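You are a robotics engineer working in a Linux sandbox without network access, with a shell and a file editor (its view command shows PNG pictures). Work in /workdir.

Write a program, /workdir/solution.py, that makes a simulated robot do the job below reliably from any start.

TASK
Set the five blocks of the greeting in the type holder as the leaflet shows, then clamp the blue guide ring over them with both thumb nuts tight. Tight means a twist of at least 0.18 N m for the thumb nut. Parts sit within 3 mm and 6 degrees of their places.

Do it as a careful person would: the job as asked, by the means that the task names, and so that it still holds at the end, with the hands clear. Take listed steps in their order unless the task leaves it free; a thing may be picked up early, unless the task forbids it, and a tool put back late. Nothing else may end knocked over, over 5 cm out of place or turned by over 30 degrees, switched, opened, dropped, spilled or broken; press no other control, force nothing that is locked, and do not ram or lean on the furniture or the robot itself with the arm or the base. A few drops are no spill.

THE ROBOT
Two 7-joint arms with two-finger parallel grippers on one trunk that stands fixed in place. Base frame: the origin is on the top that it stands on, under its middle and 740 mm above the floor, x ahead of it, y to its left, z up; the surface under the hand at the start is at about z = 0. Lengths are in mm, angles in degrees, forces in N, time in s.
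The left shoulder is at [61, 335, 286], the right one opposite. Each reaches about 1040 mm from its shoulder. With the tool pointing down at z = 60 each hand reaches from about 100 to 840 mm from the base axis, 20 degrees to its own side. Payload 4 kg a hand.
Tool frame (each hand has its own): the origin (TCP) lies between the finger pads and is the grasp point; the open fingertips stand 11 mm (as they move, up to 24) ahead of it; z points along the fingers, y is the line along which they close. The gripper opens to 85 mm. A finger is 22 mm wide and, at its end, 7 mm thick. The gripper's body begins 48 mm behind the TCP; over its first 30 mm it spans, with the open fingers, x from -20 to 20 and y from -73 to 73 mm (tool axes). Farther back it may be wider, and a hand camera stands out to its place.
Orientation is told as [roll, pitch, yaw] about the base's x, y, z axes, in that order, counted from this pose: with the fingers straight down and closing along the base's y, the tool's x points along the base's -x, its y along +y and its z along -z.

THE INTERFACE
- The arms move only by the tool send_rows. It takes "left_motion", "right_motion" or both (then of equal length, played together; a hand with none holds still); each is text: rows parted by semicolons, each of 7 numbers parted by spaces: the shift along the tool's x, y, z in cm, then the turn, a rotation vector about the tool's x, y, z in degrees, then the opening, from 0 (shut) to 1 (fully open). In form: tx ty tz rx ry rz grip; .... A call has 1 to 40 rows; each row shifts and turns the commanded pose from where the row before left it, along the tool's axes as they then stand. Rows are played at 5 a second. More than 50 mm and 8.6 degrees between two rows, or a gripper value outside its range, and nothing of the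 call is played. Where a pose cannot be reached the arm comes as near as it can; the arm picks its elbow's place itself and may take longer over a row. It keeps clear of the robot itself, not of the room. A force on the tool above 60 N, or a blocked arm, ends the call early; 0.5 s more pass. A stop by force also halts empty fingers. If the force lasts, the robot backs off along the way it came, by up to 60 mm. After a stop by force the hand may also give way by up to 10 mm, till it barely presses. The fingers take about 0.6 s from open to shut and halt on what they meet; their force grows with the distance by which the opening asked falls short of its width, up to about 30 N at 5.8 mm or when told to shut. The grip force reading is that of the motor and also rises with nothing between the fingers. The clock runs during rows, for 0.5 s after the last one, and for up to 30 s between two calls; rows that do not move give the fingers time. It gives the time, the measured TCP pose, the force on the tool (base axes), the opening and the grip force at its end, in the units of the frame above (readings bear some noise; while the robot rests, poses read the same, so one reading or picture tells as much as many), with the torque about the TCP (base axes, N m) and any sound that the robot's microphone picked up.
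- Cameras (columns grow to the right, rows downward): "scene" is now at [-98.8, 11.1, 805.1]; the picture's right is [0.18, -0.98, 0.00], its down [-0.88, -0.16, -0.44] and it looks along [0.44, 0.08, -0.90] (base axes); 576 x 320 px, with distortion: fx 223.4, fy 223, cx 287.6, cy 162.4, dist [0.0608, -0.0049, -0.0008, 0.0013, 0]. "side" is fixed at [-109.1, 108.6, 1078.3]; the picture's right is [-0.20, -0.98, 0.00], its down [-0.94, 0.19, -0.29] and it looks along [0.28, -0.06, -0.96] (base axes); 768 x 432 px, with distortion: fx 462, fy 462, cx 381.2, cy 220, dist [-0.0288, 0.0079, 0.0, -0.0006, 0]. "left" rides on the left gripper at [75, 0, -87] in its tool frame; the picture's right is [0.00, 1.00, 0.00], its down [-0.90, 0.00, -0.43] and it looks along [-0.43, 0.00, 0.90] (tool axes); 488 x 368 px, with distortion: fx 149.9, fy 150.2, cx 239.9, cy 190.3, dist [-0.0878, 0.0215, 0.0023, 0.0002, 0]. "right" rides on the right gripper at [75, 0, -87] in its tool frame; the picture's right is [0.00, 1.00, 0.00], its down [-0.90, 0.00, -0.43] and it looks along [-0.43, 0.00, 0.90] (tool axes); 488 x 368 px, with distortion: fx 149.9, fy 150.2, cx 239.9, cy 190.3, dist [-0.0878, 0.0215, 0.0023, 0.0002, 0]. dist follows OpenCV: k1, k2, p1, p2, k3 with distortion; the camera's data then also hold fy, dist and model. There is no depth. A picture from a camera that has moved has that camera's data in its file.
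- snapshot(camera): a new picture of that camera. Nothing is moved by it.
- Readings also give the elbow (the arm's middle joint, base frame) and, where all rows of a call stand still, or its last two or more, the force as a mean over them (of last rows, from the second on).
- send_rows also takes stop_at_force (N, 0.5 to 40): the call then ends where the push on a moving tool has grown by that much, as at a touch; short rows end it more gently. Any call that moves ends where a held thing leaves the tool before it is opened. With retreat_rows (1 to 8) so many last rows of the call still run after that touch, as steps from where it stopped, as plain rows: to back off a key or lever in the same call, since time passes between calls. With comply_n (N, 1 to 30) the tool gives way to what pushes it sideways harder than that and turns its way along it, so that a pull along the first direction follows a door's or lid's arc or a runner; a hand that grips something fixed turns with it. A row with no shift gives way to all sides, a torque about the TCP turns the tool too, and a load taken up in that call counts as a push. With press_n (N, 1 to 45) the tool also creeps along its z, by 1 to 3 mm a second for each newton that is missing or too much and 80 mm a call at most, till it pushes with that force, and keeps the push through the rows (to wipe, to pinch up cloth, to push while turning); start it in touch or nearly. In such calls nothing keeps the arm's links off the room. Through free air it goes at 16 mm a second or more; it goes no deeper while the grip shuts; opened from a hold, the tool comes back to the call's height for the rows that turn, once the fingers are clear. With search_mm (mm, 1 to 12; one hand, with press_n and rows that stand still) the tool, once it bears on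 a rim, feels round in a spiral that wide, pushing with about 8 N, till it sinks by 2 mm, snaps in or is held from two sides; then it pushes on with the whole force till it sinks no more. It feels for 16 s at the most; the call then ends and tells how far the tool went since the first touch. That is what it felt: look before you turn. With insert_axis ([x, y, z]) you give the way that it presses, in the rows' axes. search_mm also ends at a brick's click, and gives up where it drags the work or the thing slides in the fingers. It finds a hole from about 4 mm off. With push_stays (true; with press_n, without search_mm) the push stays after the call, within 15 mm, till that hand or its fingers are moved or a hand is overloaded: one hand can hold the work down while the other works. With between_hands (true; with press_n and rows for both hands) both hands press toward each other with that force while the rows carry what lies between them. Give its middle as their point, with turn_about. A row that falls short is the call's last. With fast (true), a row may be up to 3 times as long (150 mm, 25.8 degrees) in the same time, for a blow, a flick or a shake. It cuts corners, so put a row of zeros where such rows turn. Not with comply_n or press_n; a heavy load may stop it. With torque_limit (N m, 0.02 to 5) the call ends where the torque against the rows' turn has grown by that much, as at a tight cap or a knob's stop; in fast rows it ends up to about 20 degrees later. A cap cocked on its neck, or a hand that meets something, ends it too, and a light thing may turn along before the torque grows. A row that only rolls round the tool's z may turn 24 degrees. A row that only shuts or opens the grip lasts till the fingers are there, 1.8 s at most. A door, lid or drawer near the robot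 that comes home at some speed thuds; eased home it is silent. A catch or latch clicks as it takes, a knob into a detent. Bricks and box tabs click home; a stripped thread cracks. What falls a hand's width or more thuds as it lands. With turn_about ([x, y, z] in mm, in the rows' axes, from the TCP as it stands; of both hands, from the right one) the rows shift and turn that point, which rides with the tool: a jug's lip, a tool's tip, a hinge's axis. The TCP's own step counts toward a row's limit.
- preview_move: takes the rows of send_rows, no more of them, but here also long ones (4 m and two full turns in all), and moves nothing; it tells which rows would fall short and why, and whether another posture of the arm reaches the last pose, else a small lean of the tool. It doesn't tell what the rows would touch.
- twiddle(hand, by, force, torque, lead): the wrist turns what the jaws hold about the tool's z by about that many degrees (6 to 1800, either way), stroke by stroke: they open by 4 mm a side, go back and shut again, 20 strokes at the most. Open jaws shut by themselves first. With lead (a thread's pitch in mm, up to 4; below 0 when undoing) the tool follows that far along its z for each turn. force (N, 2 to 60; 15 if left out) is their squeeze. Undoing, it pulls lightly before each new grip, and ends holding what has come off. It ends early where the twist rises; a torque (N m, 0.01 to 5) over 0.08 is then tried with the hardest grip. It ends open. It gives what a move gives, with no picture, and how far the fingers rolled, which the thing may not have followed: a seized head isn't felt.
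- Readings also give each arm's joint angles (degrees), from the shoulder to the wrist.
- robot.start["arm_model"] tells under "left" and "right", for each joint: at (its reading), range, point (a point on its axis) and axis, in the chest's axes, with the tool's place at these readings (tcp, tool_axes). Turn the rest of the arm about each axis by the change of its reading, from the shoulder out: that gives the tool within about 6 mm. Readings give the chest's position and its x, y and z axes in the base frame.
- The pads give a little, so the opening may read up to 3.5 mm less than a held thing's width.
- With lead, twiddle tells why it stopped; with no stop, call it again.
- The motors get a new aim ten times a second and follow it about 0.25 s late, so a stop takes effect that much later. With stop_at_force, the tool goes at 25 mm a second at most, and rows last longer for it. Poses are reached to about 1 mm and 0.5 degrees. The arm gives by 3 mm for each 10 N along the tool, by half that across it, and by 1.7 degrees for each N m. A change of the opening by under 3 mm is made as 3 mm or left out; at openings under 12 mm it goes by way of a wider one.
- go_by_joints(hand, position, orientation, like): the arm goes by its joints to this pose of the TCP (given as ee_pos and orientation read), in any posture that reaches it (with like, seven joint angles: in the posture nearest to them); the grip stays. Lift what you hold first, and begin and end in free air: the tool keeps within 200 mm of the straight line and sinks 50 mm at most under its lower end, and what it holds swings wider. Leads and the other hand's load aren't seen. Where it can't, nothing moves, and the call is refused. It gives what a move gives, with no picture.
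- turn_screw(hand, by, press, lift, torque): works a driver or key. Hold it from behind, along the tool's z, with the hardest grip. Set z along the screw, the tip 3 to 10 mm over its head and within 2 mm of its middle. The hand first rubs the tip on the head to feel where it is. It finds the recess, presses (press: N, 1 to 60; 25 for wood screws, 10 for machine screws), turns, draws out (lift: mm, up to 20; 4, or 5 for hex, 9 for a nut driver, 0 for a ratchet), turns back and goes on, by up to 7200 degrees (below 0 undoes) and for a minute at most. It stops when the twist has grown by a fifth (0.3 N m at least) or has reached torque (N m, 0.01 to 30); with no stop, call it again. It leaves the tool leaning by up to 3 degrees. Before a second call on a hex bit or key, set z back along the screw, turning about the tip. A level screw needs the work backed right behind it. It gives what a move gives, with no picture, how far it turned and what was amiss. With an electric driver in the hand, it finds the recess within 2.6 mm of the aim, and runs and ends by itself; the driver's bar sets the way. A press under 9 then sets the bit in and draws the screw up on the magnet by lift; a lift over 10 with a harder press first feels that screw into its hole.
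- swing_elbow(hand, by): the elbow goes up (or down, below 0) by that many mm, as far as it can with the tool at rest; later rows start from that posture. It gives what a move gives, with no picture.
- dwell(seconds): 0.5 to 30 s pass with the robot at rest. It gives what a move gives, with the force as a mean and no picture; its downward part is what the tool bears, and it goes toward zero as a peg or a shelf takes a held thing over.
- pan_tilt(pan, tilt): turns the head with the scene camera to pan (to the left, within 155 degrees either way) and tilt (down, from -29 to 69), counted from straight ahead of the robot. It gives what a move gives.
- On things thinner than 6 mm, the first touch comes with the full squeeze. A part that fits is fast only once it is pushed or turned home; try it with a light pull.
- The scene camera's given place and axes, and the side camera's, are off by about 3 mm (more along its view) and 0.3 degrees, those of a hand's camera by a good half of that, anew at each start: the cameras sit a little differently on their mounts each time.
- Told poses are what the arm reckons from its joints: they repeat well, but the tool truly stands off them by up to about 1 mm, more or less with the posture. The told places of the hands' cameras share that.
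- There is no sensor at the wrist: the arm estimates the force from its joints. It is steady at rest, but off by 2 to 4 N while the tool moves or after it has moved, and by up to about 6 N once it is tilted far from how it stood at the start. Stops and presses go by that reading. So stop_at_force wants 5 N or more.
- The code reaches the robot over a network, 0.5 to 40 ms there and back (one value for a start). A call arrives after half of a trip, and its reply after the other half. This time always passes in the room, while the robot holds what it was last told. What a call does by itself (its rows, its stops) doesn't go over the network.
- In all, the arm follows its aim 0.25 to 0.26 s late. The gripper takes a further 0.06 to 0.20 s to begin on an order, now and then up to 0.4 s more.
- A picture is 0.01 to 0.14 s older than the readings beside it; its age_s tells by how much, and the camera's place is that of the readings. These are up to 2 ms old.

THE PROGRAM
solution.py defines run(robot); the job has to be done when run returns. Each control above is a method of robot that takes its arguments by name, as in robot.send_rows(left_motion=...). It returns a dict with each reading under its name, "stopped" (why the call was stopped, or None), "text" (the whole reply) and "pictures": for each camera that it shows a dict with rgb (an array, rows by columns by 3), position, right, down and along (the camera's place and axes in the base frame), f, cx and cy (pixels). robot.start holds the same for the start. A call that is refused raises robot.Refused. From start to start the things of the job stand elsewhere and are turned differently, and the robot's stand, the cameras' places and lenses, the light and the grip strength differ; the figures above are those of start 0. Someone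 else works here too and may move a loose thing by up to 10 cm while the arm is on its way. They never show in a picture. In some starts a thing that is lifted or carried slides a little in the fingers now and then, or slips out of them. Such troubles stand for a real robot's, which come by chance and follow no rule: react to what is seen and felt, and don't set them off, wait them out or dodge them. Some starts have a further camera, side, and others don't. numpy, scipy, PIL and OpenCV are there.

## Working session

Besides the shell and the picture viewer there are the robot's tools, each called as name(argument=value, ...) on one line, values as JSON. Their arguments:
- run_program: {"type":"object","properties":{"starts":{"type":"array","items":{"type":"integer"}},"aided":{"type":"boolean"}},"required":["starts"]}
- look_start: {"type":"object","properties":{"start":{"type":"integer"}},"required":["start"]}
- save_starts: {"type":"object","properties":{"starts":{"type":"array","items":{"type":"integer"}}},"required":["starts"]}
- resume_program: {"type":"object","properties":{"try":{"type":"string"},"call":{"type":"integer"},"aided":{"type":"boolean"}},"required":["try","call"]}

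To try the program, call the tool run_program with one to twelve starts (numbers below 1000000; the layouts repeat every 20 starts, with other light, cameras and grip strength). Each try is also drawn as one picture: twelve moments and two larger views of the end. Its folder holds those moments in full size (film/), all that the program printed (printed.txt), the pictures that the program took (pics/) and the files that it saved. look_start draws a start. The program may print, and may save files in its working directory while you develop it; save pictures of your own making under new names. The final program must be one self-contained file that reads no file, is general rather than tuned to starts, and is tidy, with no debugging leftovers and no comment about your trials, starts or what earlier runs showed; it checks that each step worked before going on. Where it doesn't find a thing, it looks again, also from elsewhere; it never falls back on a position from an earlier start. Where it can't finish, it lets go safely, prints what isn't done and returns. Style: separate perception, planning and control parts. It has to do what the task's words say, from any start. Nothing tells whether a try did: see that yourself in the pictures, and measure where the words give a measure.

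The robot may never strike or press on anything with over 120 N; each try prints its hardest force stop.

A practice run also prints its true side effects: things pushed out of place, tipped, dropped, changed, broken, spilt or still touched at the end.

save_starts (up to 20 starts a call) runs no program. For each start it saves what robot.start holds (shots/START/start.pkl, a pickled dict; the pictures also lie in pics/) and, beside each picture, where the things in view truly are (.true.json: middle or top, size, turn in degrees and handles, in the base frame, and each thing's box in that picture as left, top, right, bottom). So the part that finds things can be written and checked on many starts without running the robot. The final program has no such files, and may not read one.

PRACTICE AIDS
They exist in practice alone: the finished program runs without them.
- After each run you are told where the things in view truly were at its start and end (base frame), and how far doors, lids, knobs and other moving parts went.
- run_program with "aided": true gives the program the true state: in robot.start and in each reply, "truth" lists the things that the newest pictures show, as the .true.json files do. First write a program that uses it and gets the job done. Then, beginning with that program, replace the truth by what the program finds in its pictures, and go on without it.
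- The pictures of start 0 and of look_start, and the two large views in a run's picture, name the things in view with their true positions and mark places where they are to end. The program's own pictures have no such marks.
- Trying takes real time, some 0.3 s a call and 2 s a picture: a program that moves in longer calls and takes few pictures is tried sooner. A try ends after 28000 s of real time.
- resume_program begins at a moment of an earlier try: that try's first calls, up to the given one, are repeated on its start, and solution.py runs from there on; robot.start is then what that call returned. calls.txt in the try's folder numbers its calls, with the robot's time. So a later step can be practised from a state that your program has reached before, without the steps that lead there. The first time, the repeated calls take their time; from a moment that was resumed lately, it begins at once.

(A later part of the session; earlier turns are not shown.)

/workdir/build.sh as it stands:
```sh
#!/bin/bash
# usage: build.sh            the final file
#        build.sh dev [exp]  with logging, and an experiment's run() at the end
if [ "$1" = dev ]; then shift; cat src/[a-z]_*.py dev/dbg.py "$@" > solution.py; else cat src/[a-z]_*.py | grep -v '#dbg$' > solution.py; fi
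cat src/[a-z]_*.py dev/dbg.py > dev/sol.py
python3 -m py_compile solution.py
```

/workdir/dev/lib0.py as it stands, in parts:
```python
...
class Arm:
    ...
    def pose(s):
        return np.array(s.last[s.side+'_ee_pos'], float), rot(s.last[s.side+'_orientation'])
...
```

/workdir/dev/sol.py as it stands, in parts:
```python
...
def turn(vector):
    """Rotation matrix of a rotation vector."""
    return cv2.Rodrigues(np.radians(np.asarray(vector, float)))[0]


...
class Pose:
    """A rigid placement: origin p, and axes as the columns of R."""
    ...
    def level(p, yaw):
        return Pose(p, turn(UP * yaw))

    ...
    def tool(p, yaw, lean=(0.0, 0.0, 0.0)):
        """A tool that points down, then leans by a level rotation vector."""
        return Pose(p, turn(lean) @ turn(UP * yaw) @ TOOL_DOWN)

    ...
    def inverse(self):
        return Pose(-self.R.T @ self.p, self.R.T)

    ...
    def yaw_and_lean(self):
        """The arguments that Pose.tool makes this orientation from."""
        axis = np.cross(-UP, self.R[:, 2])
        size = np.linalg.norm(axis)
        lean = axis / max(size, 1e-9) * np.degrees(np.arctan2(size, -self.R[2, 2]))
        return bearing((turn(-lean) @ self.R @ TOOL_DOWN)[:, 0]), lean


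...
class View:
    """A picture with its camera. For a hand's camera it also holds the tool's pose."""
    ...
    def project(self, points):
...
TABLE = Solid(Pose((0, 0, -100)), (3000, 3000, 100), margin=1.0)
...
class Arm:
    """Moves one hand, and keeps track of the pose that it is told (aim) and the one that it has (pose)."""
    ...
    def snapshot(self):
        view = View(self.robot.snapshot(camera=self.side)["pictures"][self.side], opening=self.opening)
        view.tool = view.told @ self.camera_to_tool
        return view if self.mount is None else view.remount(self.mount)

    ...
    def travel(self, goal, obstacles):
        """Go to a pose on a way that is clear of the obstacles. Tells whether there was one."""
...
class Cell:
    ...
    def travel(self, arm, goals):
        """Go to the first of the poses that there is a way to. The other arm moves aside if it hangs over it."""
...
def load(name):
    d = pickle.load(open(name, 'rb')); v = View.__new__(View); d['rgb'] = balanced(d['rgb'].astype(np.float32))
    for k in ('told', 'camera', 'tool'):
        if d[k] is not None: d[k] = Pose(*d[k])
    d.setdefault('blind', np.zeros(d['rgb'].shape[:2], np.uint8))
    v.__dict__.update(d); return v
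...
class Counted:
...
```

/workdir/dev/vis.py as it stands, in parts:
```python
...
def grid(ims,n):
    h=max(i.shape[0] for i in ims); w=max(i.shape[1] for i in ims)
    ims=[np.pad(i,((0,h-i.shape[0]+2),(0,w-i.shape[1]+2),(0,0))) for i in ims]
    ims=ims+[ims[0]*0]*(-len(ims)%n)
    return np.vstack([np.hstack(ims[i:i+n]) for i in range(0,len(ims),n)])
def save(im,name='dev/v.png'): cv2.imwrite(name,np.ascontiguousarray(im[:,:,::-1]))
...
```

run_program(starts=[24,3,15], aided=true)

```text
start 24: the program crashed; ended at 5 s after 4 calls; force stops 0; side effects: none; picture: runs/024_start24/film.png
truly, at the start (base frame, mm): type holder middle [333.0, 446.0, 22.0], turned 140.0 degrees; have type block middle [654.0, 484.0, 12.0], turned -163.0 degrees; shortest type block middle [402.0, 284.0, 12.0], turned -138.0 degrees; day type block middle [505.0, 568.0, 12.0], turned 29.0 degrees; heart type block middle [629.0, 524.0, 12.0], turned 62.0 degrees; lovely type block middle [461.0, 354.0, 12.0], turned -4.0 degrees; guide ring middle [272.0, 202.0, 15.0], turned -165.0 degrees; thumb nut middle [255.0, 389.0, 8.0], turned -75.0 degrees; thumb nut middle [237.0, 62.0, 8.0], turned 5.0 degrees; leaflet middle [556.0, 153.0, 133.0], turned -132.0 degrees; ring rest middle [272.0, 202.0, 6.0], turned -165.0 degrees
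truly, at the end (base frame, mm): type holder middle [333.0, 446.0, 22.0], turned 140.0 degrees; have type block middle [654.0, 484.0, 12.0], turned -163.0 degrees; shortest type block middle [402.0, 284.0, 12.0], turned -138.0 degrees; day type block middle [505.0, 568.0, 12.0], turned 29.0 degrees; heart type block middle [629.0, 524.0, 12.0], turned 62.0 degrees; lovely type block middle [461.0, 354.0, 12.0], turned -4.0 degrees; guide ring middle [272.0, 202.0, 15.0], turned -165.0 degrees; thumb nut middle [255.0, 389.0, 8.0], turned -75.0 degrees; thumb nut middle [237.0, 62.0, 8.0], turned 5.0 degrees; ring rest middle [272.0, 202.0, 6.0], turned -165.0 degrees; leaflet middle [556.0, 153.0, 133.0], turned -132.0 degrees
start [457.7 471.1 276.4] yaw -0 e base [0.3  0.62 0.66] e tool [-0.3   0.62 -0.66] R [-19.95 -19.94  88.41] aim-pose [0. 0. 0.] None
 [349.7 429.9 200.1] yaw -0 e base [0.   0.22 0.96] e tool [-0.01  0.22 -0.96] R [-19.97 -20.    88.4 ] aim-pose [ 0.3  0.1 -0.1] None
Traceback (most recent call last):
  File "solution.py", line 3112, in run
    arm.through(Pose.tool(p, yaw, (lean, 0, 0)), step=30, angle=7)
    ~~~~~~~~~~~^^^^^^^^^^^^^^^^^^^^^^^^^^^^^^^^^^^^^^^^^^^^^^^^^^^
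  File "solution.py", line 2241, in through
    self.follow(poses + poses[-1:])
    ~~~~~~~~~~~^^^^^^^^^^^^^^^^^^^^
  File "solution.py", line 2221, in follow
    raise Setback("the arm fell short")
<run_path>.Setback: the arm fell short

start 3: the program crashed; ended at 5 s after 4 calls; force stops 0; side effects: none; picture: runs/024_start3/film.png
truly, at the start (base frame, mm): type holder middle [269.0, 176.0, 22.0], turned 144.0 degrees; have type block middle [541.0, 252.0, 12.0], turned -59.0 degrees; shortest type block middle [438.0, 235.0, 12.0], turned -75.0 degrees; day type block middle [341.0, 343.0, 12.0], turned 177.0 degrees; heart type block middle [405.0, 311.0, 12.0], turned 60.0 degrees; lovely type block middle [313.0, 23.0, 12.0], turned -32.0 degrees; guide ring middle [144.0, -75.0, 15.0], turned -147.0 degrees; thumb nut middle [123.0, 69.0, 8.0], turned -94.0 degrees; thumb nut middle [63.0, 125.0, 8.0], turned -145.0 degrees; leaflet middle [454.0, -59.0, 133.0], turned -132.0 degrees; ring rest middle [144.0, -75.0, 6.0], turned -147.0 degrees
truly, at the end (base frame, mm): type holder middle [269.0, 176.0, 22.0], turned 144.0 degrees; have type block middle [541.0, 252.0, 12.0], turned -59.0 degrees; shortest type block middle [438.0, 235.0, 12.0], turned -75.0 degrees; day type block middle [341.0, 343.0, 12.0], turned 177.0 degrees; heart type block middle [405.0, 311.0, 12.0], turned 60.0 degrees; lovely type block middle [313.0, 23.0, 12.0], turned -32.0 degrees; guide ring middle [144.0, -75.0, 15.0], turned -147.0 degrees; thumb nut middle [123.0, 69.0, 8.0], turned -94.0 degrees; thumb nut middle [63.0, 125.0, 8.0], turned -145.0 degrees; leaflet middle [454.0, -59.0, 133.0], turned -132.0 degrees; ring rest middle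 [144.0, -75.0, 6.0], turned -147.0 degrees
start [497.  553.1 285.4] yaw 0 e base [-1.4  0.1  0.8] e tool [ 1.4  0.1 -0.8] R [-19.99 -19.9   88.44] aim-pose [0. 0. 0.] None
 [349.7 429.7 199.9] yaw 0 e base [-1.25  0.2   1.03] e tool [ 1.25  0.2  -1.03] R [-19.98 -19.88  88.44] aim-pose [0.3 0.3 0.1] None
Traceback (most recent call last):
  File "solution.py", line 3112, in run
    arm.through(Pose.tool(p, yaw, (lean, 0, 0)), step=30, angle=7)
    ~~~~~~~~~~~^^^^^^^^^^^^^^^^^^^^^^^^^^^^^^^^^^^^^^^^^^^^^^^^^^^
  File "solution.py", line 2241, in through
    self.follow(poses + poses[-1:])
    ~~~~~~~~~~~^^^^^^^^^^^^^^^^^^^^
  File "solution.py", line 2221, in follow
    raise Setback("the arm fell short")
<run_path>.Setback: the arm fell short

start 15: the program crashed; ended at 6 s after 6 calls; force stops 0; side effects: none; picture: runs/024_start15/film.png
truly, at the start (base frame, mm): type holder middle [415.0, 174.0, 22.0], turned 29.0 degrees; have type block middle [637.0, 353.0, 12.0], turned 145.0 degrees; shortest type block middle [275.0, 258.0, 12.0], turned -124.0 degrees; day type block middle [541.0, 343.0, 12.0], turned 62.0 degrees; heart type block middle [491.0, 294.0, 12.0], turned -127.0 degrees; lovely type block middle [375.0, 296.0, 12.0], turned -63.0 degrees; guide ring middle [299.0, 14.0, 15.0], turned -139.0 degrees; thumb nut middle [224.0, 145.0, 8.0], turned -4.0 degrees; thumb nut middle [313.0, 218.0, 8.0], turned -158.0 degrees; ring rest middle [299.0, 14.0, 6.0], turned -139.0 degrees; leaflet middle [582.0, 61.0, 133.0], turned -135.0 degrees
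truly, at the end (base frame, mm): type holder middle [415.0, 174.0, 22.0], turned 29.0 degrees; have type block middle [637.0, 353.0, 12.0], turned 145.0 degrees; shortest type block middle [275.0, 258.0, 12.0], turned -124.0 degrees; day type block middle [541.0, 343.0, 12.0], turned 62.0 degrees; heart type block middle [491.0, 294.0, 12.0], turned -127.0 degrees; lovely type block middle [375.0, 296.0, 12.0], turned -63.0 degrees; guide ring middle [299.0, 14.0, 15.0], turned -139.0 degrees; thumb nut middle [224.0, 145.0, 8.0], turned -4.0 degrees; thumb nut middle [313.0, 218.0, 8.0], turned -158.0 degrees; ring rest middle [299.0, 14.0, 6.0], turned -139.0 degrees; leaflet middle [582.0, 61.0, 133.0], turned -135.0 degrees
start [417.3 467.8 263.2] yaw 0 e base [-0.15 -0.7   1.23] e tool [ 0.15 -0.7  -1.23] R [-19.89 -19.92  88.38] aim-pose [0. 0. 0.] None
 [349.8 430.  200.3] yaw 0 e base [-0.25 -0.8   0.83] e tool [ 0.25 -0.8  -0.83] R [-19.93 -19.96  88.44] aim-pose [ 0.2  0.  -0.3] None
 [349.6 430.8 129.3] yaw 90 e base [-0.2  -1.05  1.29] e tool [ 1.04  0.21 -1.3 ] R [-19.96 -19.88  88.4 ] aim-pose [ 0.4 -0.8  0.7] None
Traceback (most recent call last):
  File "solution.py", line 3112, in run
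    arm.through(Pose.tool(p, yaw, (lean, 0, 0)), step=30, angle=7)
    ~~~~~~~~~~~^^^^^^^^^^^^^^^^^^^^^^^^^^^^^^^^^^^^^^^^^^^^^^^^^^^
  File "solution.py", line 2241, in through
    self.follow(poses + poses[-1:])
    ~~~~~~~~~~~^^^^^^^^^^^^^^^^^^^^
  File "solution.py", line 2221, in follow
    raise Setback("the arm fell short")
<run_path>.Setback: the arm fell short
```

```bash
cd /workdir; cat > dev/e41.py <<'E'
def run(robot):
    robot = Counted(robot)
    side = 'left'
    arm = Arm(robot, side)
    NOM = np.array([75.0, 0, -87.0])
    def probe(tag):
        r = robot.snapshot(camera=side)
        told = View(r['pictures'][side]).told
        e = told.p - arm.pose(NOM)
        c = arm.pose.inverse() @ told
        T = Pose(told.p - told.R @ (turn([-19.96, -19.95, 88.39]).T @ NOM), told.R)
        print(tag, arm.pose.p.round(1), 'yaw %.0f' % arm.pose.yaw_and_lean()[0], 'e', e.round(2), 'e2', (T.p - arm.pose.p).round(2), 'aim-pose', (arm.aim.p - arm.pose.p).round(2))
    probe('start')
    for p, yaw, lean in (((350, 430, 200), 0, 0), ((350, 430, 130), 80, 0), ((350, 430, 130), 160, 0), ((350, 430, 130), 0, 0), ((350, 430, 130), -90, 0), ((350, 430, 130), -160, 0),
                         ((550, 500, 130), -90, 0), ((550, 500, 130), 60, 0), ((250, 600, 130), 60, 0), ((250, 600, 130), 60, 30), ((250, 600, 300), 60, 0), ((300, 150, 130), 0, 0), ((300, 150, 130), -100, 0)):
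        try:
            if arm.travel(Pose.tool(p, yaw, (lean, 0, 0)), [TABLE]): probe('')
        except Setback as e: print(e)
E
./build.sh dev dev/e41.py
```

```text
(no output)
```

run_program(starts=[24,15], aided=true)

```text
start 24: the program ran to its end; ended at 62 s after 41 calls; force stops 0; side effects: none; picture: runs/025_start24/film.png
truly, at the start (base frame, mm): type holder middle [333.0, 446.0, 22.0], turned 140.0 degrees; have type block middle [654.0, 484.0, 12.0], turned -163.0 degrees; shortest type block middle [402.0, 284.0, 12.0], turned -138.0 degrees; day type block middle [505.0, 568.0, 12.0], turned 29.0 degrees; heart type block middle [629.0, 524.0, 12.0], turned 62.0 degrees; lovely type block middle [461.0, 354.0, 12.0], turned -4.0 degrees; guide ring middle [272.0, 202.0, 15.0], turned -165.0 degrees; thumb nut middle [255.0, 389.0, 8.0], turned -75.0 degrees; thumb nut middle [237.0, 62.0, 8.0], turned 5.0 degrees; leaflet middle [556.0, 153.0, 133.0], turned -132.0 degrees; ring rest middle [272.0, 202.0, 6.0], turned -165.0 degrees
truly, at the end (base frame, mm): type holder middle [333.0, 446.0, 22.0], turned 140.0 degrees; have type block middle [654.0, 484.0, 12.0], turned -163.0 degrees; shortest type block middle [402.0, 284.0, 12.0], turned -138.0 degrees; day type block middle [505.0, 568.0, 12.0], turned 29.0 degrees; heart type block middle [629.0, 524.0, 12.0], turned 62.0 degrees; lovely type block middle [461.0, 354.0, 12.0], turned -4.0 degrees; guide ring middle [272.0, 202.0, 15.0], turned -165.0 degrees; thumb nut middle [255.0, 389.0, 8.0], turned -75.0 degrees; thumb nut middle [237.0, 62.0, 8.0], turned 5.0 degrees; ring rest middle [272.0, 202.0, 6.0], turned -165.0 degrees; leaflet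 middle [556.0, 153.0, 133.0], turned -132.0 degrees
start [457.7 471.1 276.4] yaw -0 e [0.3  0.62 0.66] e2 [0.28 0.6  0.66] aim-pose [0. 0. 0.]
 [349.6 429.9 199.7] yaw -0 e [0.   0.22 0.96] e2 [-0.    0.18  0.95] aim-pose [0.4 0.1 0.3]
 [350.1 429.6 131.5] yaw 80 e [0.3  0.54 1.03] e2 [0.39 0.68 1.16] aim-pose [-0.1  0.4 -1.5]
 [349.6 429.4 131.5] yaw 160 e [0.32 0.68 1.03] e2 [0.26 0.89 1.14] aim-pose [ 0.4  0.6 -1.5]
 [349.7 430.1 129.3] yaw 0 e [0.4  0.61 0.7 ] e2 [0.41 0.58 0.7 ] aim-pose [ 0.3 -0.1  0.7]
 [349.9 429.6 128.9] yaw -90 e [0.11 0.46 0.91] e2 [-0.02  0.4   0.95] aim-pose [0.1 0.4 1.1]
 [349.8 429.8 129. ] yaw -160 e [0.2  0.46 1.04] e2 [0.08 0.54 1.1 ] aim-pose [0.2 0.2 1. ]
 [550.5 500.2 130.2] yaw -90 e [0.3  0.56 0.81] e2 [0.14 0.59 0.78] aim-pose [-0.5 -0.2 -0.2]
 [549.9 499.8 129.9] yaw 60 e [0.26 0.77 0.89] e2 [0.29 0.78 0.92] aim-pose [0.1 0.2 0.1]
 [249.8 599.7 129.1] yaw 60 e [0.23 0.25 0.89] e2 [0.31 0.38 1.04] aim-pose [0.2 0.3 0.9]
 [250.4 600.1 129.4] yaw 60 e [ 0.39 -0.    0.96] e2 [0.45 0.05 1.11] aim-pose [-0.4 -0.1  0.6]
 [249.3 598.4 299.4] yaw 60 e [0.38 0.59 0.99] e2 [0.34 0.66 1.04] aim-pose [0.7 1.6 0.6]
   [37] elbow [148. 264. 692.] [208.8 334.2 679.1] [  -1.1   21.3   44.8  126.9  -23.5   40.1 -117.7]
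 [298.5 150.7 131.1] yaw 0 e [0.1 0.4 0.9] e2 [0.19 0.4  0.98] aim-pose [0. 0. 0.]
 [298.7 150.4 130.4] yaw -100 e [0.42 0.66 0.83] e2 [0.19 0.64 0.88] aim-pose [ 1.3 -0.4 -0.4]

start 15: the program ran to its end; ended at 64 s after 42 calls; force stops 0; side effects: none; picture: runs/025_start15/film.png
truly, at the start (base frame, mm): type holder middle [415.0, 174.0, 22.0], turned 29.0 degrees; have type block middle [637.0, 353.0, 12.0], turned 145.0 degrees; shortest type block middle [275.0, 258.0, 12.0], turned -124.0 degrees; day type block middle [541.0, 343.0, 12.0], turned 62.0 degrees; heart type block middle [491.0, 294.0, 12.0], turned -127.0 degrees; lovely type block middle [375.0, 296.0, 12.0], turned -63.0 degrees; guide ring middle [299.0, 14.0, 15.0], turned -139.0 degrees; thumb nut middle [224.0, 145.0, 8.0], turned -4.0 degrees; thumb nut middle [313.0, 218.0, 8.0], turned -158.0 degrees; ring rest middle [299.0, 14.0, 6.0], turned -139.0 degrees; leaflet middle [582.0, 61.0, 133.0], turned -135.0 degrees
truly, at the end (base frame, mm): type holder middle [415.0, 174.0, 22.0], turned 29.0 degrees; have type block middle [637.0, 353.0, 12.0], turned 145.0 degrees; shortest type block middle [275.0, 258.0, 12.0], turned -124.0 degrees; day type block middle [541.0, 343.0, 12.0], turned 62.0 degrees; heart type block middle [491.0, 294.0, 12.0], turned -127.0 degrees; lovely type block middle [375.0, 296.0, 12.0], turned -63.0 degrees; guide ring middle [299.0, 14.0, 15.0], turned -139.0 degrees; thumb nut middle [224.0, 145.0, 8.0], turned -4.0 degrees; thumb nut middle [313.0, 218.0, 8.0], turned -158.0 degrees; ring rest middle [299.0, 14.0, 6.0], turned -139.0 degrees; leaflet middle [582.0, 61.0, 133.0], turned -135.0 degrees
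start [417.3 467.8 263.2] yaw 0 e [-0.15 -0.8   1.23] e2 [-0.25 -0.83  1.15] aim-pose [0. 0. 0.]
 [349.6 430.3 200.2] yaw 0 e [-0.25 -0.8   0.93] e2 [-0.3  -0.88  0.89] aim-pose [ 0.4 -0.3 -0.2]
 [350.3 430.3 131.4] yaw 80 e [-0.19 -1.18  1.23] e2 [-0.34 -1.15  1.24] aim-pose [-0.3 -0.3 -1.4]
 [350.2 430.5 131.5] yaw 160 e [-0.14 -0.87  1.13] e2 [-0.35 -0.93  1.28] aim-pose [-0.2 -0.5 -1.5]
   [13] elbow [171. 368. 690.] [189.  320.2 686.1] [ -7.3  17.4 -32.8 127.2  14.6  39.2 144. ]
 [350.1 430.7 131.4] yaw -0 e [-0.2  -0.76  1.34] e2 [-0.3  -0.87  1.25] aim-pose [-0.1 -0.7 -1.4]
 [350.4 430.6 131.5] yaw -90 e [ 0.04 -0.9   1.3 ] e2 [-0.07 -0.99  1.37] aim-pose [-0.4 -0.6 -1.5]
 [349.8 429.5 130.3] yaw -160 e [-0.56 -0.77  1.5 ] e2 [-0.66 -0.81  1.59] aim-pose [ 0.2  0.5 -0.3]
 [550.4 498.4 130.2] yaw -91 e [ 0.01 -0.69  1.4 ] e2 [-0.16 -0.85  1.54] aim-pose [-0.4  1.6 -0.2]
   [26] elbow [304. 414. 619.] [290.1 459.  614. ] [  28.1   38.9   14.9   86.3  -11.5   55.9 -129.8]
 [549.9 500.1 130.8] yaw 60 e [-0.39 -0.77  1.23] e2 [-0.54 -0.79  1.15] aim-pose [ 0.1 -0.1 -0.8]
 [248.9 598.7 129.5] yaw 60 e [-0.19 -0.77  1.33] e2 [-0.34 -0.74  1.27] aim-pose [1.1 1.3 0.5]
 [251.  600.1 129.6] yaw 60 e [-0.32 -1.15  1.23] e2 [-0.2  -1.21  1.22] aim-pose [-1.  -0.1  0.4]
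 [250.3 600.4 300.3] yaw 60 e [-0.39 -0.79  1.13] e2 [-0.54 -0.87  1.  ] aim-pose [-0.3 -0.4 -0.3]
 [300.3 149.6 131.5] yaw -0 e [-0.4  -1.03  1.3 ] e2 [-0.48 -1.02  1.23] aim-pose [-0.3  0.4 -1.5]
 [300.3 149.9 131.7] yaw -100 e [-0.57 -0.88  1.39] e2 [-0.73 -0.99  1.52] aim-pose [-0.3  0.1 -1.7]
```

```bash
cd /workdir; grep -n "checkpoint\|Trying\|move \|peck\|found\|sits\|mount\|twiddle\|pressed" runs/022_start21/printed.txt | cut -c1-190 | head -150
```

```text
1:== checkpoint 0 ('a',) real 0
16:   [19] mount [ 0.2   1.46  1.14 -0.09 -0.16  0.  ] [411.26 166.38   0.05] yaw 145.59 tilt 0.04 0.97 586
46:== checkpoint 31 ['a'] real 153
47:   [31] move a left True False 0 from [359.01 447.44  11.49] yaw 132.73 tilt 0.00 to [418.2  144.67  17.56] yaw 145.59 tilt 0.04 tool [359.01 447.43  36.38] yaw -47.27 tilt 180.00 14.0
70:== checkpoint 52 ['have'] real 249
83:   [66] sits a [(0.98, [-0.6, -2.3]), (0.98, [-0.3, -1.9])]
84:== checkpoint 66 ['a'] real 303
99:   [79] sits a [(0.99, [-0.4, -2.6]), (0.99, [-0.3, -2.2]), (0.98, [-0.7, -2.2]), (0.98, [-0.3, -2.1])]
100:   [79] sits lovely [(0.11, [1.5, -0.8]), (0.24, [4.2, 0.2]), (0.09, [-1.9, -4.2]), (0.16, [2.1, -1.7])]
107:   [79] found a [419.5  145.54  17.5 ] yaw -35.44 tilt 0.00 False True
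108:   [79] sits lovely [(0.11, [1.5, -0.8]), (0.24, [4.2, 0.2]), (0.09, [-1.9, -4.2]), (0.16, [2.1, -1.7])]
114:   [82] move a left False True 0 from [419.5  145.54  17.5 ] yaw -35.44 tilt 0.00 to [360.   80.   11.5] yaw -30.00 tilt 0.00 tool [421.95 143.8   42.96] yaw -35.44 tilt 180.00 14.0
120:== checkpoint 96 ['a'] real 409
130:== checkpoint 103 ['a'] real 422
131:   [103] move a left True False 0 from [360.37  80.73  11.5 ] yaw 150.11 tilt 0.00 to [417.98 144.83  17.17] yaw 145.58 tilt 0.03 tool [360.37  80.73  36.39] yaw -29.89 tilt 180.00 14.0
152:== checkpoint 123 ['have'] real 465
174:   [149] sits a [(0.99, [-0.2, 0.4]), (0.98, [-0.1, 0.3])]
175:== checkpoint 149 ['have'] real 520
176:   [149] move have left False False 0 from [282.84 278.64  11.52] yaw -104.21 tilt 0.04 to [460.  260.   11.5] yaw -90.00 tilt 0.00 tool [287.5  277.46  31.88] yaw -14.21 tilt 167.96 36.
187:== checkpoint 164 ['have'] real 561
194:   [168] move have left True False 0 from [459.56 259.65  11.5 ] yaw -90.11 tilt 0.00 to [396.32 160.26  17.88] yaw 145.46 tilt 0.03 tool [459.56 259.65  36.39] yaw 89.89 tilt 180.00 14.
217:== checkpoint 194 ['heart'] real 628
227:   [212] sits a [(0.97, [-0.4, 0.7]), (0.98, [-0.3, 0.3])]
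228:   [212] sits have [(0.97, [-0.2, -0.0]), (0.94, [-0.1, -0.1])]
229:== checkpoint 212 ['heart'] real 665
233:   [223] move heart left True False 0 from [379.32 294.27  11.51] yaw 140.87 tilt 0.00 to [431.87 169.34  17.32] yaw 145.51 tilt 0.02 tool [379.32 294.27  42.7 ] yaw -39.13 tilt 180.00 1
250:== checkpoint 245 ['day'] real 736
262:   [261] sits a [(0.98, [-0.7, 0.3]), (0.99, [-0.3, 0.4])]
263:   [261] sits have [(0.98, [-0.6, -0.2]), (0.97, [-0.2, -0.1])]
264:   [261] sits heart [(0.98, [-0.7, -0.7]), (0.97, [-0.7, -0.6])]
265:== checkpoint 261 ['day'] real 773
274:   [273] move day left True False 0 from [287.71 441.65  11.5 ] yaw 174.47 tilt 0.00 to [409.38 184.31  17.53] yaw 145.64 tilt 0.01 tool [287.71 441.65  42.69] yaw -5.53 tilt 180.00 14.0
294:== checkpoint 299 ['lovely'] real 869
304:   [313] sits a [(0.98, [-0.4, 0.1]), (0.99, [-0.3, 0.3])]
305:   [313] sits have [(0.98, [-0.3, -0.4]), (0.96, [-0.2, -0.2])]
306:   [313] sits heart [(0.98, [-0.7, -1.1]), (0.98, [-0.7, -0.6])]
307:   [313] sits day [(0.97, [-0.3, -1.2]), (0.97, [-0.2, -0.8])]
308:== checkpoint 313 ['lovely'] real 903
309:   [313] move lovely left True False 0 from [259.15 137.35  11.51] yaw -178.50 tilt 0.00 to [410.93 166.16  17.73] yaw 145.58 tilt 0.01 tool [259.15 137.35  38.62] yaw -88.50 tilt 180.00
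330:   [342] pressed -0.0
331:== checkpoint 343 ['ring'] real 978
337:   [350] sits a [(0.99, [-0.3, -0.2]), (0.99, [-0.3, 0.3])]
338:   [350] sits have [(0.97, [-0.2, -0.1]), (0.96, [-0.2, 0.4])]
339:   [350] sits heart [(0.98, [-0.7, -1.2]), (0.97, [-0.6, -0.6])]
340:   [350] sits day [(0.98, [-0.3, -1.2]), (0.97, [-0.2, -0.8])]
341:   [350] sits lovely [(0.96, [0.1, -0.3]), (0.95, [0.1, 0.1])]
342:== checkpoint 350 ['ring'] real 988
343:   [350] move ring left True False 0 from [163.01 -46.31  18.  ] yaw -159.90 tilt 0.00 to [410.96 166.03  31.01] yaw -34.35 tilt 0.01 tool [149.58  -9.59  35.9 ] yaw -159.90 tilt 180.00 
359:   [370] peck [0. 0.] [ 0.2 -0.4 15.5 -0.3 -0.1  0.1]
361:Trying again: stopped in row 8 (left hand): the held thing left the tool; the commanded pose is now the measured one
362:== checkpoint 374 ['ring'] real 1054
378:   [389] found ring [389.46 135.4   25.4 ] yaw 145.31 tilt 23.90 False True
379:   [389] move ring left False True 0 from [389.46 135.4   25.4 ] yaw 145.31 tilt 23.90 to [500. 300.   6.] yaw 150.00 tilt 0.00 tool [384.97  91.8   29.89] yaw -7.15 tilt 158.43 11.2
384:== checkpoint 404 ['ring'] real 1140
395:   [417] found ring [499.45 300.76   6.  ] yaw -41.42 tilt 0.00 False False
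402:   [423] sits a [(0.98, [0.3, -0.5]), (0.99, [0.6, -0.6])]
403:   [423] sits have [(0.97, [0.3, -0.3]), (0.97, [0.4, -0.3])]
404:   [423] sits heart [(0.98, [-0.8, -0.7]), (0.98, [-0.7, -0.7])]
405:   [423] sits day [(0.97, [-0.4, -0.7]), (0.96, [-0.3, -0.8])]
406:   [423] sits lovely [(0.96, [0.1, -0.3]), (0.96, [0.2, -0.3])]
407:== checkpoint 423 ['ring'] real 1184
408:   [423] move ring left True False 0 from [499.45 300.76   6.  ] yaw -41.42 tilt 0.00 to [411.   166.22  30.99] yaw -34.36 tilt 0.01 tool [473.58 271.44  25.5 ] yaw -41.42 tilt 180.00 11
425:   [443] peck [0. 0.] [ 0.4 -0.7 -1.  -0.1 -0.1 -0.3]
426:== checkpoint 445 ['nut'] real 1241
434:   [453] sits a [(0.98, [-0.2, -3.4]), (0.97, [-1.0, -4.2])]
435:   [453] sits have [(0.94, [0.4, -3.4]), (0.91, [-0.6, -4.2])]
436:   [453] sits heart [(0.98, [-0.2, -4.2]), (0.94, [-0.7, -4.2])]
437:   [453] sits day [(0.97, [0.3, -4.2]), (0.93, [0.2, -4.2])]
438:   [453] sits lovely [(0.94, [0.7, -3.6]), (0.92, [0.2, -4.2])]
440:== checkpoint 453 ['a'] real 1259
452:   [466] sits a [(0.98, [-1.1, -4.2]), (0.88, [-1.2, -4.2]), (0.99, [0.3, -3.3]), (0.98, [-1.8, -2.8])]
453:   [466] sits have [(0.93, [-0.3, -4.2]), (0.79, [-0.7, -4.2]), (0.94, [1.3, -3.3]), (0.94, [-1.2, -2.6])]
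454:   [466] sits heart [(0.96, [-0.7, -4.2]), (0.9, [-0.7, -4.2]), (0.98, [0.1, -4.2]), (0.99, [-0.9, -4.2])]
455:   [466] sits day [(0.95, [-0.1, -4.2]), (0.88, [0.1, -4.2]), (0.95, [0.3, -4.2]), (0.96, [-0.2, -4.2])]
456:   [466] sits lovely [(0.93, [0.2, -4.2]), (0.9, [0.2, -4.2]), (0.93, [0.8, -3.7]), (0.94, [-0.2, -3.6])]
483:   [466] found ring [411.29 166.04  32.47] yaw -34.51 tilt 6.04 False True
484:   [466] sits a [(0.98, [-1.1, -4.2]), (0.88, [-1.2, -4.2]), (0.99, [0.3, -3.3]), (0.98, [-1.8, -2.8])]
485:   [466] sits have [(0.93, [-0.3, -4.2]), (0.79, [-0.7, -4.2]), (0.94, [1.3, -3.3]), (0.94, [-1.2, -2.6])]
486:   [466] sits heart [(0.96, [-0.7, -4.2]), (0.9, [-0.7, -4.2]), (0.98, [0.1, -4.2]), (0.99, [-0.9, -4.2])]
487:   [466] sits day [(0.95, [-0.1, -4.2]), (0.88, [0.1, -4.2]), (0.95, [0.3, -4.2]), (0.96, [-0.2, -4.2])]
488:   [466] sits lovely [(0.93, [0.2, -4.2]), (0.9, [0.2, -4.2]), (0.93, [0.8, -3.7]), (0.94, [-0.2, -3.6])]
511:   [466] found lovely [409.94 165.63  22.  ] yaw 130.32 tilt 90.00 False True
512:   [466] sits a [(0.98, [-1.1, -4.2]), (0.88, [-1.2, -4.2]), (0.99, [0.3, -3.3]), (0.98, [-1.8, -2.8])]
513:   [466] sits have [(0.93, [-0.3, -4.2]), (0.79, [-0.7, -4.2]), (0.94, [1.3, -3.3]), (0.94, [-1.2, -2.6])]
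514:   [466] sits heart [(0.96, [-0.7, -4.2]), (0.9, [-0.7, -4.2]), (0.98, [0.1, -4.2]), (0.99, [-0.9, -4.2])]
515:   [466] sits day [(0.95, [-0.1, -4.2]), (0.88, [0.1, -4.2]), (0.95, [0.3, -4.2]), (0.96, [-0.2, -4.2])]
534:   [466] found day [427.38 173.77  28.06] yaw -36.48 tilt 30.33 False True
535:   [466] sits a [(0.98, [-1.1, -4.2]), (0.88, [-1.2, -4.2]), (0.99, [0.3, -3.3]), (0.98, [-1.8, -2.8])]
536:   [466] sits have [(0.93, [-0.3, -4.2]), (0.79, [-0.7, -4.2]), (0.94, [1.3, -3.3]), (0.94, [-1.2, -2.6])]
537:   [466] sits heart [(0.96, [-0.7, -4.2]), (0.9, [-0.7, -4.2]), (0.98, [0.1, -4.2]), (0.99, [-0.9, -4.2])]
579:   [479] found ring [411.25 165.96  32.46] yaw -34.55 tilt 6.15 False True
602:   [479] found lovely [410.31 166.01  22.  ] yaw -53.23 tilt 90.00 False True
619:   [479] found heart [429.51 172.03  26.97] yaw 135.62 tilt 41.60 False True
636:   [492] sits a [(0.99, [-0.8, -4.2]), (0.96, [-0.7, -4.2]), (0.98, [0.5, -3.2]), (0.98, [-1.4, -2.2])]
637:   [492] sits have [(0.95, [-0.2, -4.2]), (0.88, [-0.2, -4.2]), (0.94, [1.3, -3.2]), (0.94, [-0.9, -1.9])]
638:   [492] sits heart [(0.96, [-0.7, -4.2]), (0.93, [-0.4, -4.2]), (0.98, [0.1, -4.2]), (0.99, [-0.8, -3.6])]
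639:   [492] sits day [(0.95, [0.0, -4.2]), (0.94, [0.3, -4.2]), (0.94, [0.2, -4.2]), (0.95, [-0.1, -4.2])]
640:   [492] sits lovely [(0.95, [0.2, -4.2]), (0.93, [0.3, -4.2]), (0.94, [0.8, -4.2]), (0.93, [0.1, -3.2])]
669:   [492] found ring [411.34 165.96  32.62] yaw -34.41 tilt 6.14 False True
670:   [492] sits a [(0.99, [-0.8, -4.2]), (0.96, [-0.7, -4.2]), (0.98, [0.5, -3.2]), (0.98, [-1.4, -2.2])]
671:   [492] sits have [(0.95, [-0.2, -4.2]), (0.88, [-0.2, -4.2]), (0.94, [1.3, -3.2]), (0.94, [-0.9, -1.9])]
672:   [492] sits heart [(0.96, [-0.7, -4.2]), (0.93, [-0.4, -4.2]), (0.98, [0.1, -4.2]), (0.99, [-0.8, -3.6])]
673:   [492] sits day [(0.95, [0.0, -4.2]), (0.94, [0.3, -4.2]), (0.94, [0.2, -4.2]), (0.95, [-0.1, -4.2])]
674:   [492] sits lovely [(0.95, [0.2, -4.2]), (0.93, [0.3, -4.2]), (0.94, [0.8, -4.2]), (0.93, [0.1, -3.2])]
699:   [492] found lovely [409.54 165.06  22.  ] yaw -48.39 tilt 90.00 False True
700:   [492] sits a [(0.99, [-0.8, -4.2]), (0.96, [-0.7, -4.2]), (0.98, [0.5, -3.2]), (0.98, [-1.4, -2.2])]
701:   [492] sits have [(0.95, [-0.2, -4.2]), (0.88, [-0.2, -4.2]), (0.94, [1.3, -3.2]), (0.94, [-0.9, -1.9])]
702:   [492] sits heart [(0.96, [-0.7, -4.2]), (0.93, [-0.4, -4.2]), (0.98, [0.1, -4.2]), (0.99, [-0.8, -3.6])]
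703:   [492] sits day [(0.95, [0.0, -4.2]), (0.94, [0.3, -4.2]), (0.94, [0.2, -4.2]), (0.95, [-0.1, -4.2])]
724:   [492] found day [426.57 173.56  29.75] yaw -59.71 tilt 136.74 False True
725:   [492] sits a [(0.99, [-0.8, -4.2]), (0.96, [-0.7, -4.2]), (0.98, [0.5, -3.2]), (0.98, [-1.4, -2.2])]
726:   [492] sits have [(0.95, [-0.2, -4.2]), (0.88, [-0.2, -4.2]), (0.94, [1.3, -3.2]), (0.94, [-0.9, -1.9])]
727:   [492] sits heart [(0.96, [-0.7, -4.2]), (0.93, [-0.4, -4.2]), (0.98, [0.1, -4.2]), (0.99, [-0.8, -3.6])]
773:   [505] found ring [411.34 166.06  32.2 ] yaw 145.42 tilt 6.18 False True
798:   [505] found lovely [410.26 166.3   22.  ] yaw -54.24 tilt 90.00 False True
819:   [505] found have [425.5  173.95  31.91] yaw 138.78 tilt 33.30 False True
828:   [505] found nut [388.09 162.68  20.17] yaw 38.26 tilt 90.00 False True
845:   [518] sits a [(0.98, [-0.9, -4.2]), (0.95, [-0.7, -4.2]), (0.99, [0.6, -3.3]), (0.98, [-1.4, -2.3])]
846:   [518] sits have [(0.95, [-0.2, -4.2]), (0.89, [-0.3, -4.2]), (0.94, [1.6, -3.2]), (0.94, [-0.9, -2.0])]
847:   [518] sits heart [(0.96, [-0.7, -4.2]), (0.93, [-0.3, -4.2]), (0.98, [0.2, -4.2]), (0.99, [-0.8, -3.6])]
848:   [518] sits day [(0.95, [0.1, -4.2]), (0.94, [0.3, -4.2]), (0.95, [0.5, -4.2]), (0.96, [0.1, -4.2])]
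849:   [518] sits lovely [(0.94, [0.3, -4.2]), (0.93, [0.3, -4.2]), (0.93, [1.1, -3.7]), (0.93, [0.2, -3.2])]
878:   [518] found ring [411.27 165.81  32.65] yaw 145.59 tilt 6.09 False True
879:   [518] sits a [(0.98, [-0.9, -4.2]), (0.95, [-0.7, -4.2]), (0.99, [0.6, -3.3]), (0.98, [-1.4, -2.3])]
880:   [518] sits have [(0.95, [-0.2, -4.2]), (0.89, [-0.3, -4.2]), (0.94, [1.6, -3.2]), (0.94, [-0.9, -2.0])]
881:   [518] sits heart [(0.96, [-0.7, -4.2]), (0.93, [-0.3, -4.2]), (0.98, [0.2, -4.2]), (0.99, [-0.8, -3.6])]
882:   [518] sits day [(0.95, [0.1, -4.2]), (0.94, [0.3, -4.2]), (0.95, [0.5, -4.2]), (0.96, [0.1, -4.2])]
883:   [518] sits lovely [(0.94, [0.3, -4.2]), (0.93, [0.3, -4.2]), (0.93, [1.1, -3.7]), (0.93, [0.2, -3.2])]
908:   [518] found lovely [409.85 165.34  22.  ] yaw -49.36 tilt 90.00 False True
909:   [518] sits a [(0.98, [-0.9, -4.2]), (0.95, [-0.7, -4.2]), (0.99, [0.6, -3.3]), (0.98, [-1.4, -2.3])]
910:   [518] sits have [(0.95, [-0.2, -4.2]), (0.89, [-0.3, -4.2]), (0.94, [1.6, -3.2]), (0.94, [-0.9, -2.0])]
911:   [518] sits heart [(0.96, [-0.7, -4.2]), (0.93, [-0.3, -4.2]), (0.98, [0.2, -4.2]), (0.99, [-0.8, -3.6])]
912:   [518] sits day [(0.95, [0.1, -4.2]), (0.94, [0.3, -4.2]), (0.95, [0.5, -4.2]), (0.96, [0.1, -4.2])]
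933:   [518] found have [424.8  174.82  31.23] yaw -33.83 tilt 38.04 False True
934:   [518] sits a [(0.98, [-0.9, -4.2]), (0.95, [-0.7, -4.2]), (0.99, [0.6, -3.3]), (0.98, [-1.4, -2.3])]
935:   [518] sits heart [(0.96, [-0.7, -4.2]), (0.93, [-0.3, -4.2]), (0.98, [0.2, -4.2]), (0.99, [-0.8, -3.6])]
936:   [518] sits day [(0.95, [0.1, -4.2]), (0.94, [0.3, -4.2]), (0.95, [0.5, -4.2]), (0.96, [0.1, -4.2])]
958:   [531] sits a [(0.98, [-0.7, -3.2]), (0.98, [-1.4, -2.6]), (0.98, [0.6, -3.4]), (0.95, [-1.2, -4.2])]
959:   [531] sits have [(0.94, [0.1, -2.9]), (0.95, [-0.8, -2.3]), (0.91, [1.4, -3.5]), (0.85, [-0.6, -4.2])]
960:   [531] sits heart [(0.99, [-0.4, -4.2]), (0.99, [-0.8, -3.6]), (0.97, [0.2, -4.2]), (0.93, [-0.7, -4.2])]
961:   [531] sits day [(0.95, [0.2, -4.2]), (0.97, [-0.2, -4.2]), (0.93, [0.4, -4.2]), (0.89, [-0.1, -4.2])]
962:   [531] sits lovely [(0.93, [0.5, -3.5]), (0.94, [0.1, -3.2]), (0.92, [0.8, -3.7]), (0.91, [0.1, -4.2])]
991:   [531] found ring [411.28 166.15  32.38] yaw -34.47 tilt 6.19 False True
992:   [531] sits a [(0.98, [-0.7, -3.2]), (0.98, [-1.4, -2.6]), (0.98, [0.6, -3.4]), (0.95, [-1.2, -4.2])]
993:   [531] sits have [(0.94, [0.1, -2.9]), (0.95, [-0.8, -2.3]), (0.91, [1.4, -3.5]), (0.85, [-0.6, -4.2])]
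994:   [531] sits heart [(0.99, [-0.4, -4.2]), (0.99, [-0.8, -3.6]), (0.97, [0.2, -4.2]), (0.93, [-0.7, -4.2])]
995:   [531] sits day [(0.95, [0.2, -4.2]), (0.97, [-0.2, -4.2]), (0.93, [0.4, -4.2]), (0.89, [-0.1, -4.2])]
996:   [531] sits lovely [(0.93, [0.5, -3.5]), (0.94, [0.1, -3.2]), (0.92, [0.8, -3.7]), (0.91, [0.1, -4.2])]
1021:   [531] found lovely [411.39 168.27  24.76] yaw -56.51 tilt 101.89 False True
1022:   [531] sits a [(0.98, [-0.7, -3.2]), (0.98, [-1.4, -2.6]), (0.98, [0.6, -3.4]), (0.95, [-1.2, -4.2])]
```

```bash
cd /workdir; sed -n 408,440p runs/022_start21/printed.txt | cut -c1-200; cat > dev/t30.py <<'E'
from sol import *
from vis import *
import sys,glob
d='runs/022_start21'; ims=[]
ns=[int(f.split('/v')[-1][:-4]) for f in glob.glob(d+'/v*.pkl')]
ns=[n for n in sorted(ns) if 420<n<470]; print(ns)
for n in [n for n in ns if n>=441 or n==423]:
    v=load(f'{d}/v{n:03d}.pkl')
    H=Pose.level((411.0,166.2,0),145.6)
    c=v.project(H((0,0,25))).astype(int)
    im=np.clip(v.rgb*1.15,0,255).astype(np.uint8)
    im=cv2.resize(cv2.getRectSubPix(im,(200,150),(float(c[0]),float(c[1]))),None,fx=2.4,fy=2.4,interpolation=cv2.INTER_CUBIC)
    cv2.putText(im,str(n),(5,20),0,0.6,(255,255,0),1); ims.append(im)
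    if n>445: print(n,[(t['name'],t['centre'],t['tilt']) for t in v.truth if 'block' in t['name'] or 'guide' in t['name'] or 'holder' in t['name']])
save(grid(ims,3))
E
python3 dev/t30.py
```

```text
   [423] move ring left True False 0 from [499.45 300.76   6.  ] yaw -41.42 tilt 0.00 to [411.   166.22  30.99] yaw -34.36 tilt 0.01 tool [473.58 271.44  25.5 ] yaw -41.42 tilt 180.00 11.2
   [427] view [475. 272.  77.]
   [427] holder fit [411.82 166.14   0.39] yaw 145.63 tilt 0.06 0.85 126 23
   [427] ring fit [499.6  300.63   6.15] yaw -41.04 tilt 0.42 0.95 122 29 16 16.0
   [431] grip ring 11.2 [-0.1 -0.4 -0.2 -0.2  0.1 -0.1]
   [432] ring fit [500.31 300.53   6.21] yaw -42.08 tilt 0.35 1.0 91 24 16 16.0
   [432] in hand ring [-0.15  0.36 -0.22  0.16 -0.62  0.97]
   [436] view [362. 154.  78.]
   [436] holder fit [411.57 166.57   0.33] yaw 145.55 tilt 0.02 0.88 107 28
   [436] track nut [ 0.8 -0.6 -0. ] 0.068
   [436] track nut [ 0.4  0.2 -0. ] 0.058
   [436] ring fit [383.57 185.82  58.97] yaw -34.27 tilt 0.00 0.99 91 24 16 16.0
   [436] in hand ring [ 0.12  0.31  0.18  0.74  0.47 -0.12]
   [439] settle [ 0.04  0.31  0.27 -0.02  0.17 -0.1 ]
   [440] view [392. 135.  72.]
   [440] ring fit [412.95 167.04  52.31] yaw -34.14 tilt 0.00 0.98 92 24 16 16.0
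   [440] in hand ring [-0.   -0.02 -0.13 -0.17 -0.55 -0.21]
   [443] peck [0. 0.] [ 0.4 -0.7 -1.  -0.1 -0.1 -0.3]
== checkpoint 445 ['nut'] real 1241
   [449] view [381. 181.  64.]
   [449] holder fit [411.56 166.5    0.09] yaw 145.54 tilt 0.00 0.94 73 42
   [449] track nut [-0.2  0.2 -0. ] 0.071
   [452] elbow [259. 232. 644.] [280.9 275.1 639.9] [-15.4  33.   14.9 116.8 -15.3  31.8 -96.2]
   [453] view [405. 159.  64.]
   [453] holder fit [411.42 166.83  -0.09] yaw 145.61 tilt 0.00 0.91 59 11
   [453] track nut [-0.7  0.4  0. ] 0.077
   [453] sits a [(0.98, [-0.2, -3.4]), (0.97, [-1.0, -4.2])]
   [453] sits have [(0.94, [0.4, -3.4]), (0.91, [-0.6, -4.2])]
   [453] sits heart [(0.98, [-0.2, -4.2]), (0.94, [-0.7, -4.2])]
   [453] sits day [(0.97, [0.3, -4.2]), (0.93, [0.2, -4.2])]
   [453] sits lovely [(0.94, [0.7, -3.6]), (0.92, [0.2, -4.2])]
   [453] ring fit [411.46 165.97  32.34] yaw -34.49 tilt 6.28 0.94 262 28 44 44.0
== checkpoint 453 ['a'] real 1259
[423, 427, 436, 440, 449, 453, 456, 459, 462, 466, 469]
449 [('type holder', [411.0, 166.0, 22.0], 0), ('have type block', [397.0, 161.0, 20.0], 12), ('shortest type block', [419.0, 145.0, 20.0], 12), ('day type block', [410.0, 185.0, 19.0], 12), ('heart type block', [433.0, 170.0, 19.0], 12), ('lovely type block', [411.0, 167.0, 19.0], 12), ('guide ring', [411.0, 166.0, 29.0], 6)]
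453 [('type holder', [411.0, 166.0, 22.0], 0), ('have type block', [397.0, 161.0, 20.0], 12), ('shortest type block', [419.0, 145.0, 20.0], 12), ('day type block', [410.0, 185.0, 19.0], 12), ('heart type block', [433.0, 170.0, 19.0], 12), ('lovely type block', [411.0, 167.0, 19.0], 12), ('guide ring', [411.0, 166.0, 29.0], 6)]
456 [('type holder', [411.0, 166.0, 22.0], 0), ('have type block', [397.0, 161.0, 20.0], 12), ('shortest type block', [419.0, 145.0, 20.0], 12), ('day type block', [410.0, 185.0, 19.0], 12), ('heart type block', [433.0, 170.0, 19.0], 12), ('lovely type block', [411.0, 167.0, 19.0], 12), ('guide ring', [411.0, 166.0, 29.0], 6)]
459 [('type holder', [411.0, 166.0, 22.0], 0), ('have type block', [397.0, 161.0, 20.0], 12), ('shortest type block', [419.0, 145.0, 20.0], 12), ('day type block', [410.0, 185.0, 19.0], 12), ('heart type block', [433.0, 170.0, 19.0], 12), ('lovely type block', [411.0, 167.0, 19.0], 12), ('guide ring', [411.0, 166.0, 29.0], 6)]
462 [('type holder', [411.0, 166.0, 22.0], 0), ('have type block', [397.0, 161.0, 20.0], 12), ('shortest type block', [419.0, 145.0, 20.0], 12), ('day type block', [410.0, 185.0, 19.0], 12), ('heart type block', [433.0, 170.0, 19.0], 12), ('lovely type block', [411.0, 167.0, 19.0], 12), ('guide ring', [411.0, 166.0, 29.0], 6)]
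466 [('type holder', [411.0, 166.0, 22.0], 0), ('have type block', [397.0, 161.0, 20.0], 12), ('shortest type block', [419.0, 145.0, 20.0], 12), ('day type block', [410.0, 185.0, 19.0], 12), ('heart type block', [433.0, 170.0, 19.0], 12), ('lovely type block', [411.0, 167.0, 19.0], 12), ('guide ring', [411.0, 166.0, 29.0], 6)]
469 [('type holder', [411.0, 166.0, 22.0], 0), ('have type block', [397.0, 161.0, 20.0], 12), ('shortest type block', [419.0, 145.0, 20.0], 12), ('day type block', [410.0, 185.0, 19.0], 12), ('heart type block', [433.0, 170.0, 19.0], 12), ('lovely type block', [411.0, 167.0, 19.0], 12), ('guide ring', [411.0, 166.0, 29.0], 6)]
```

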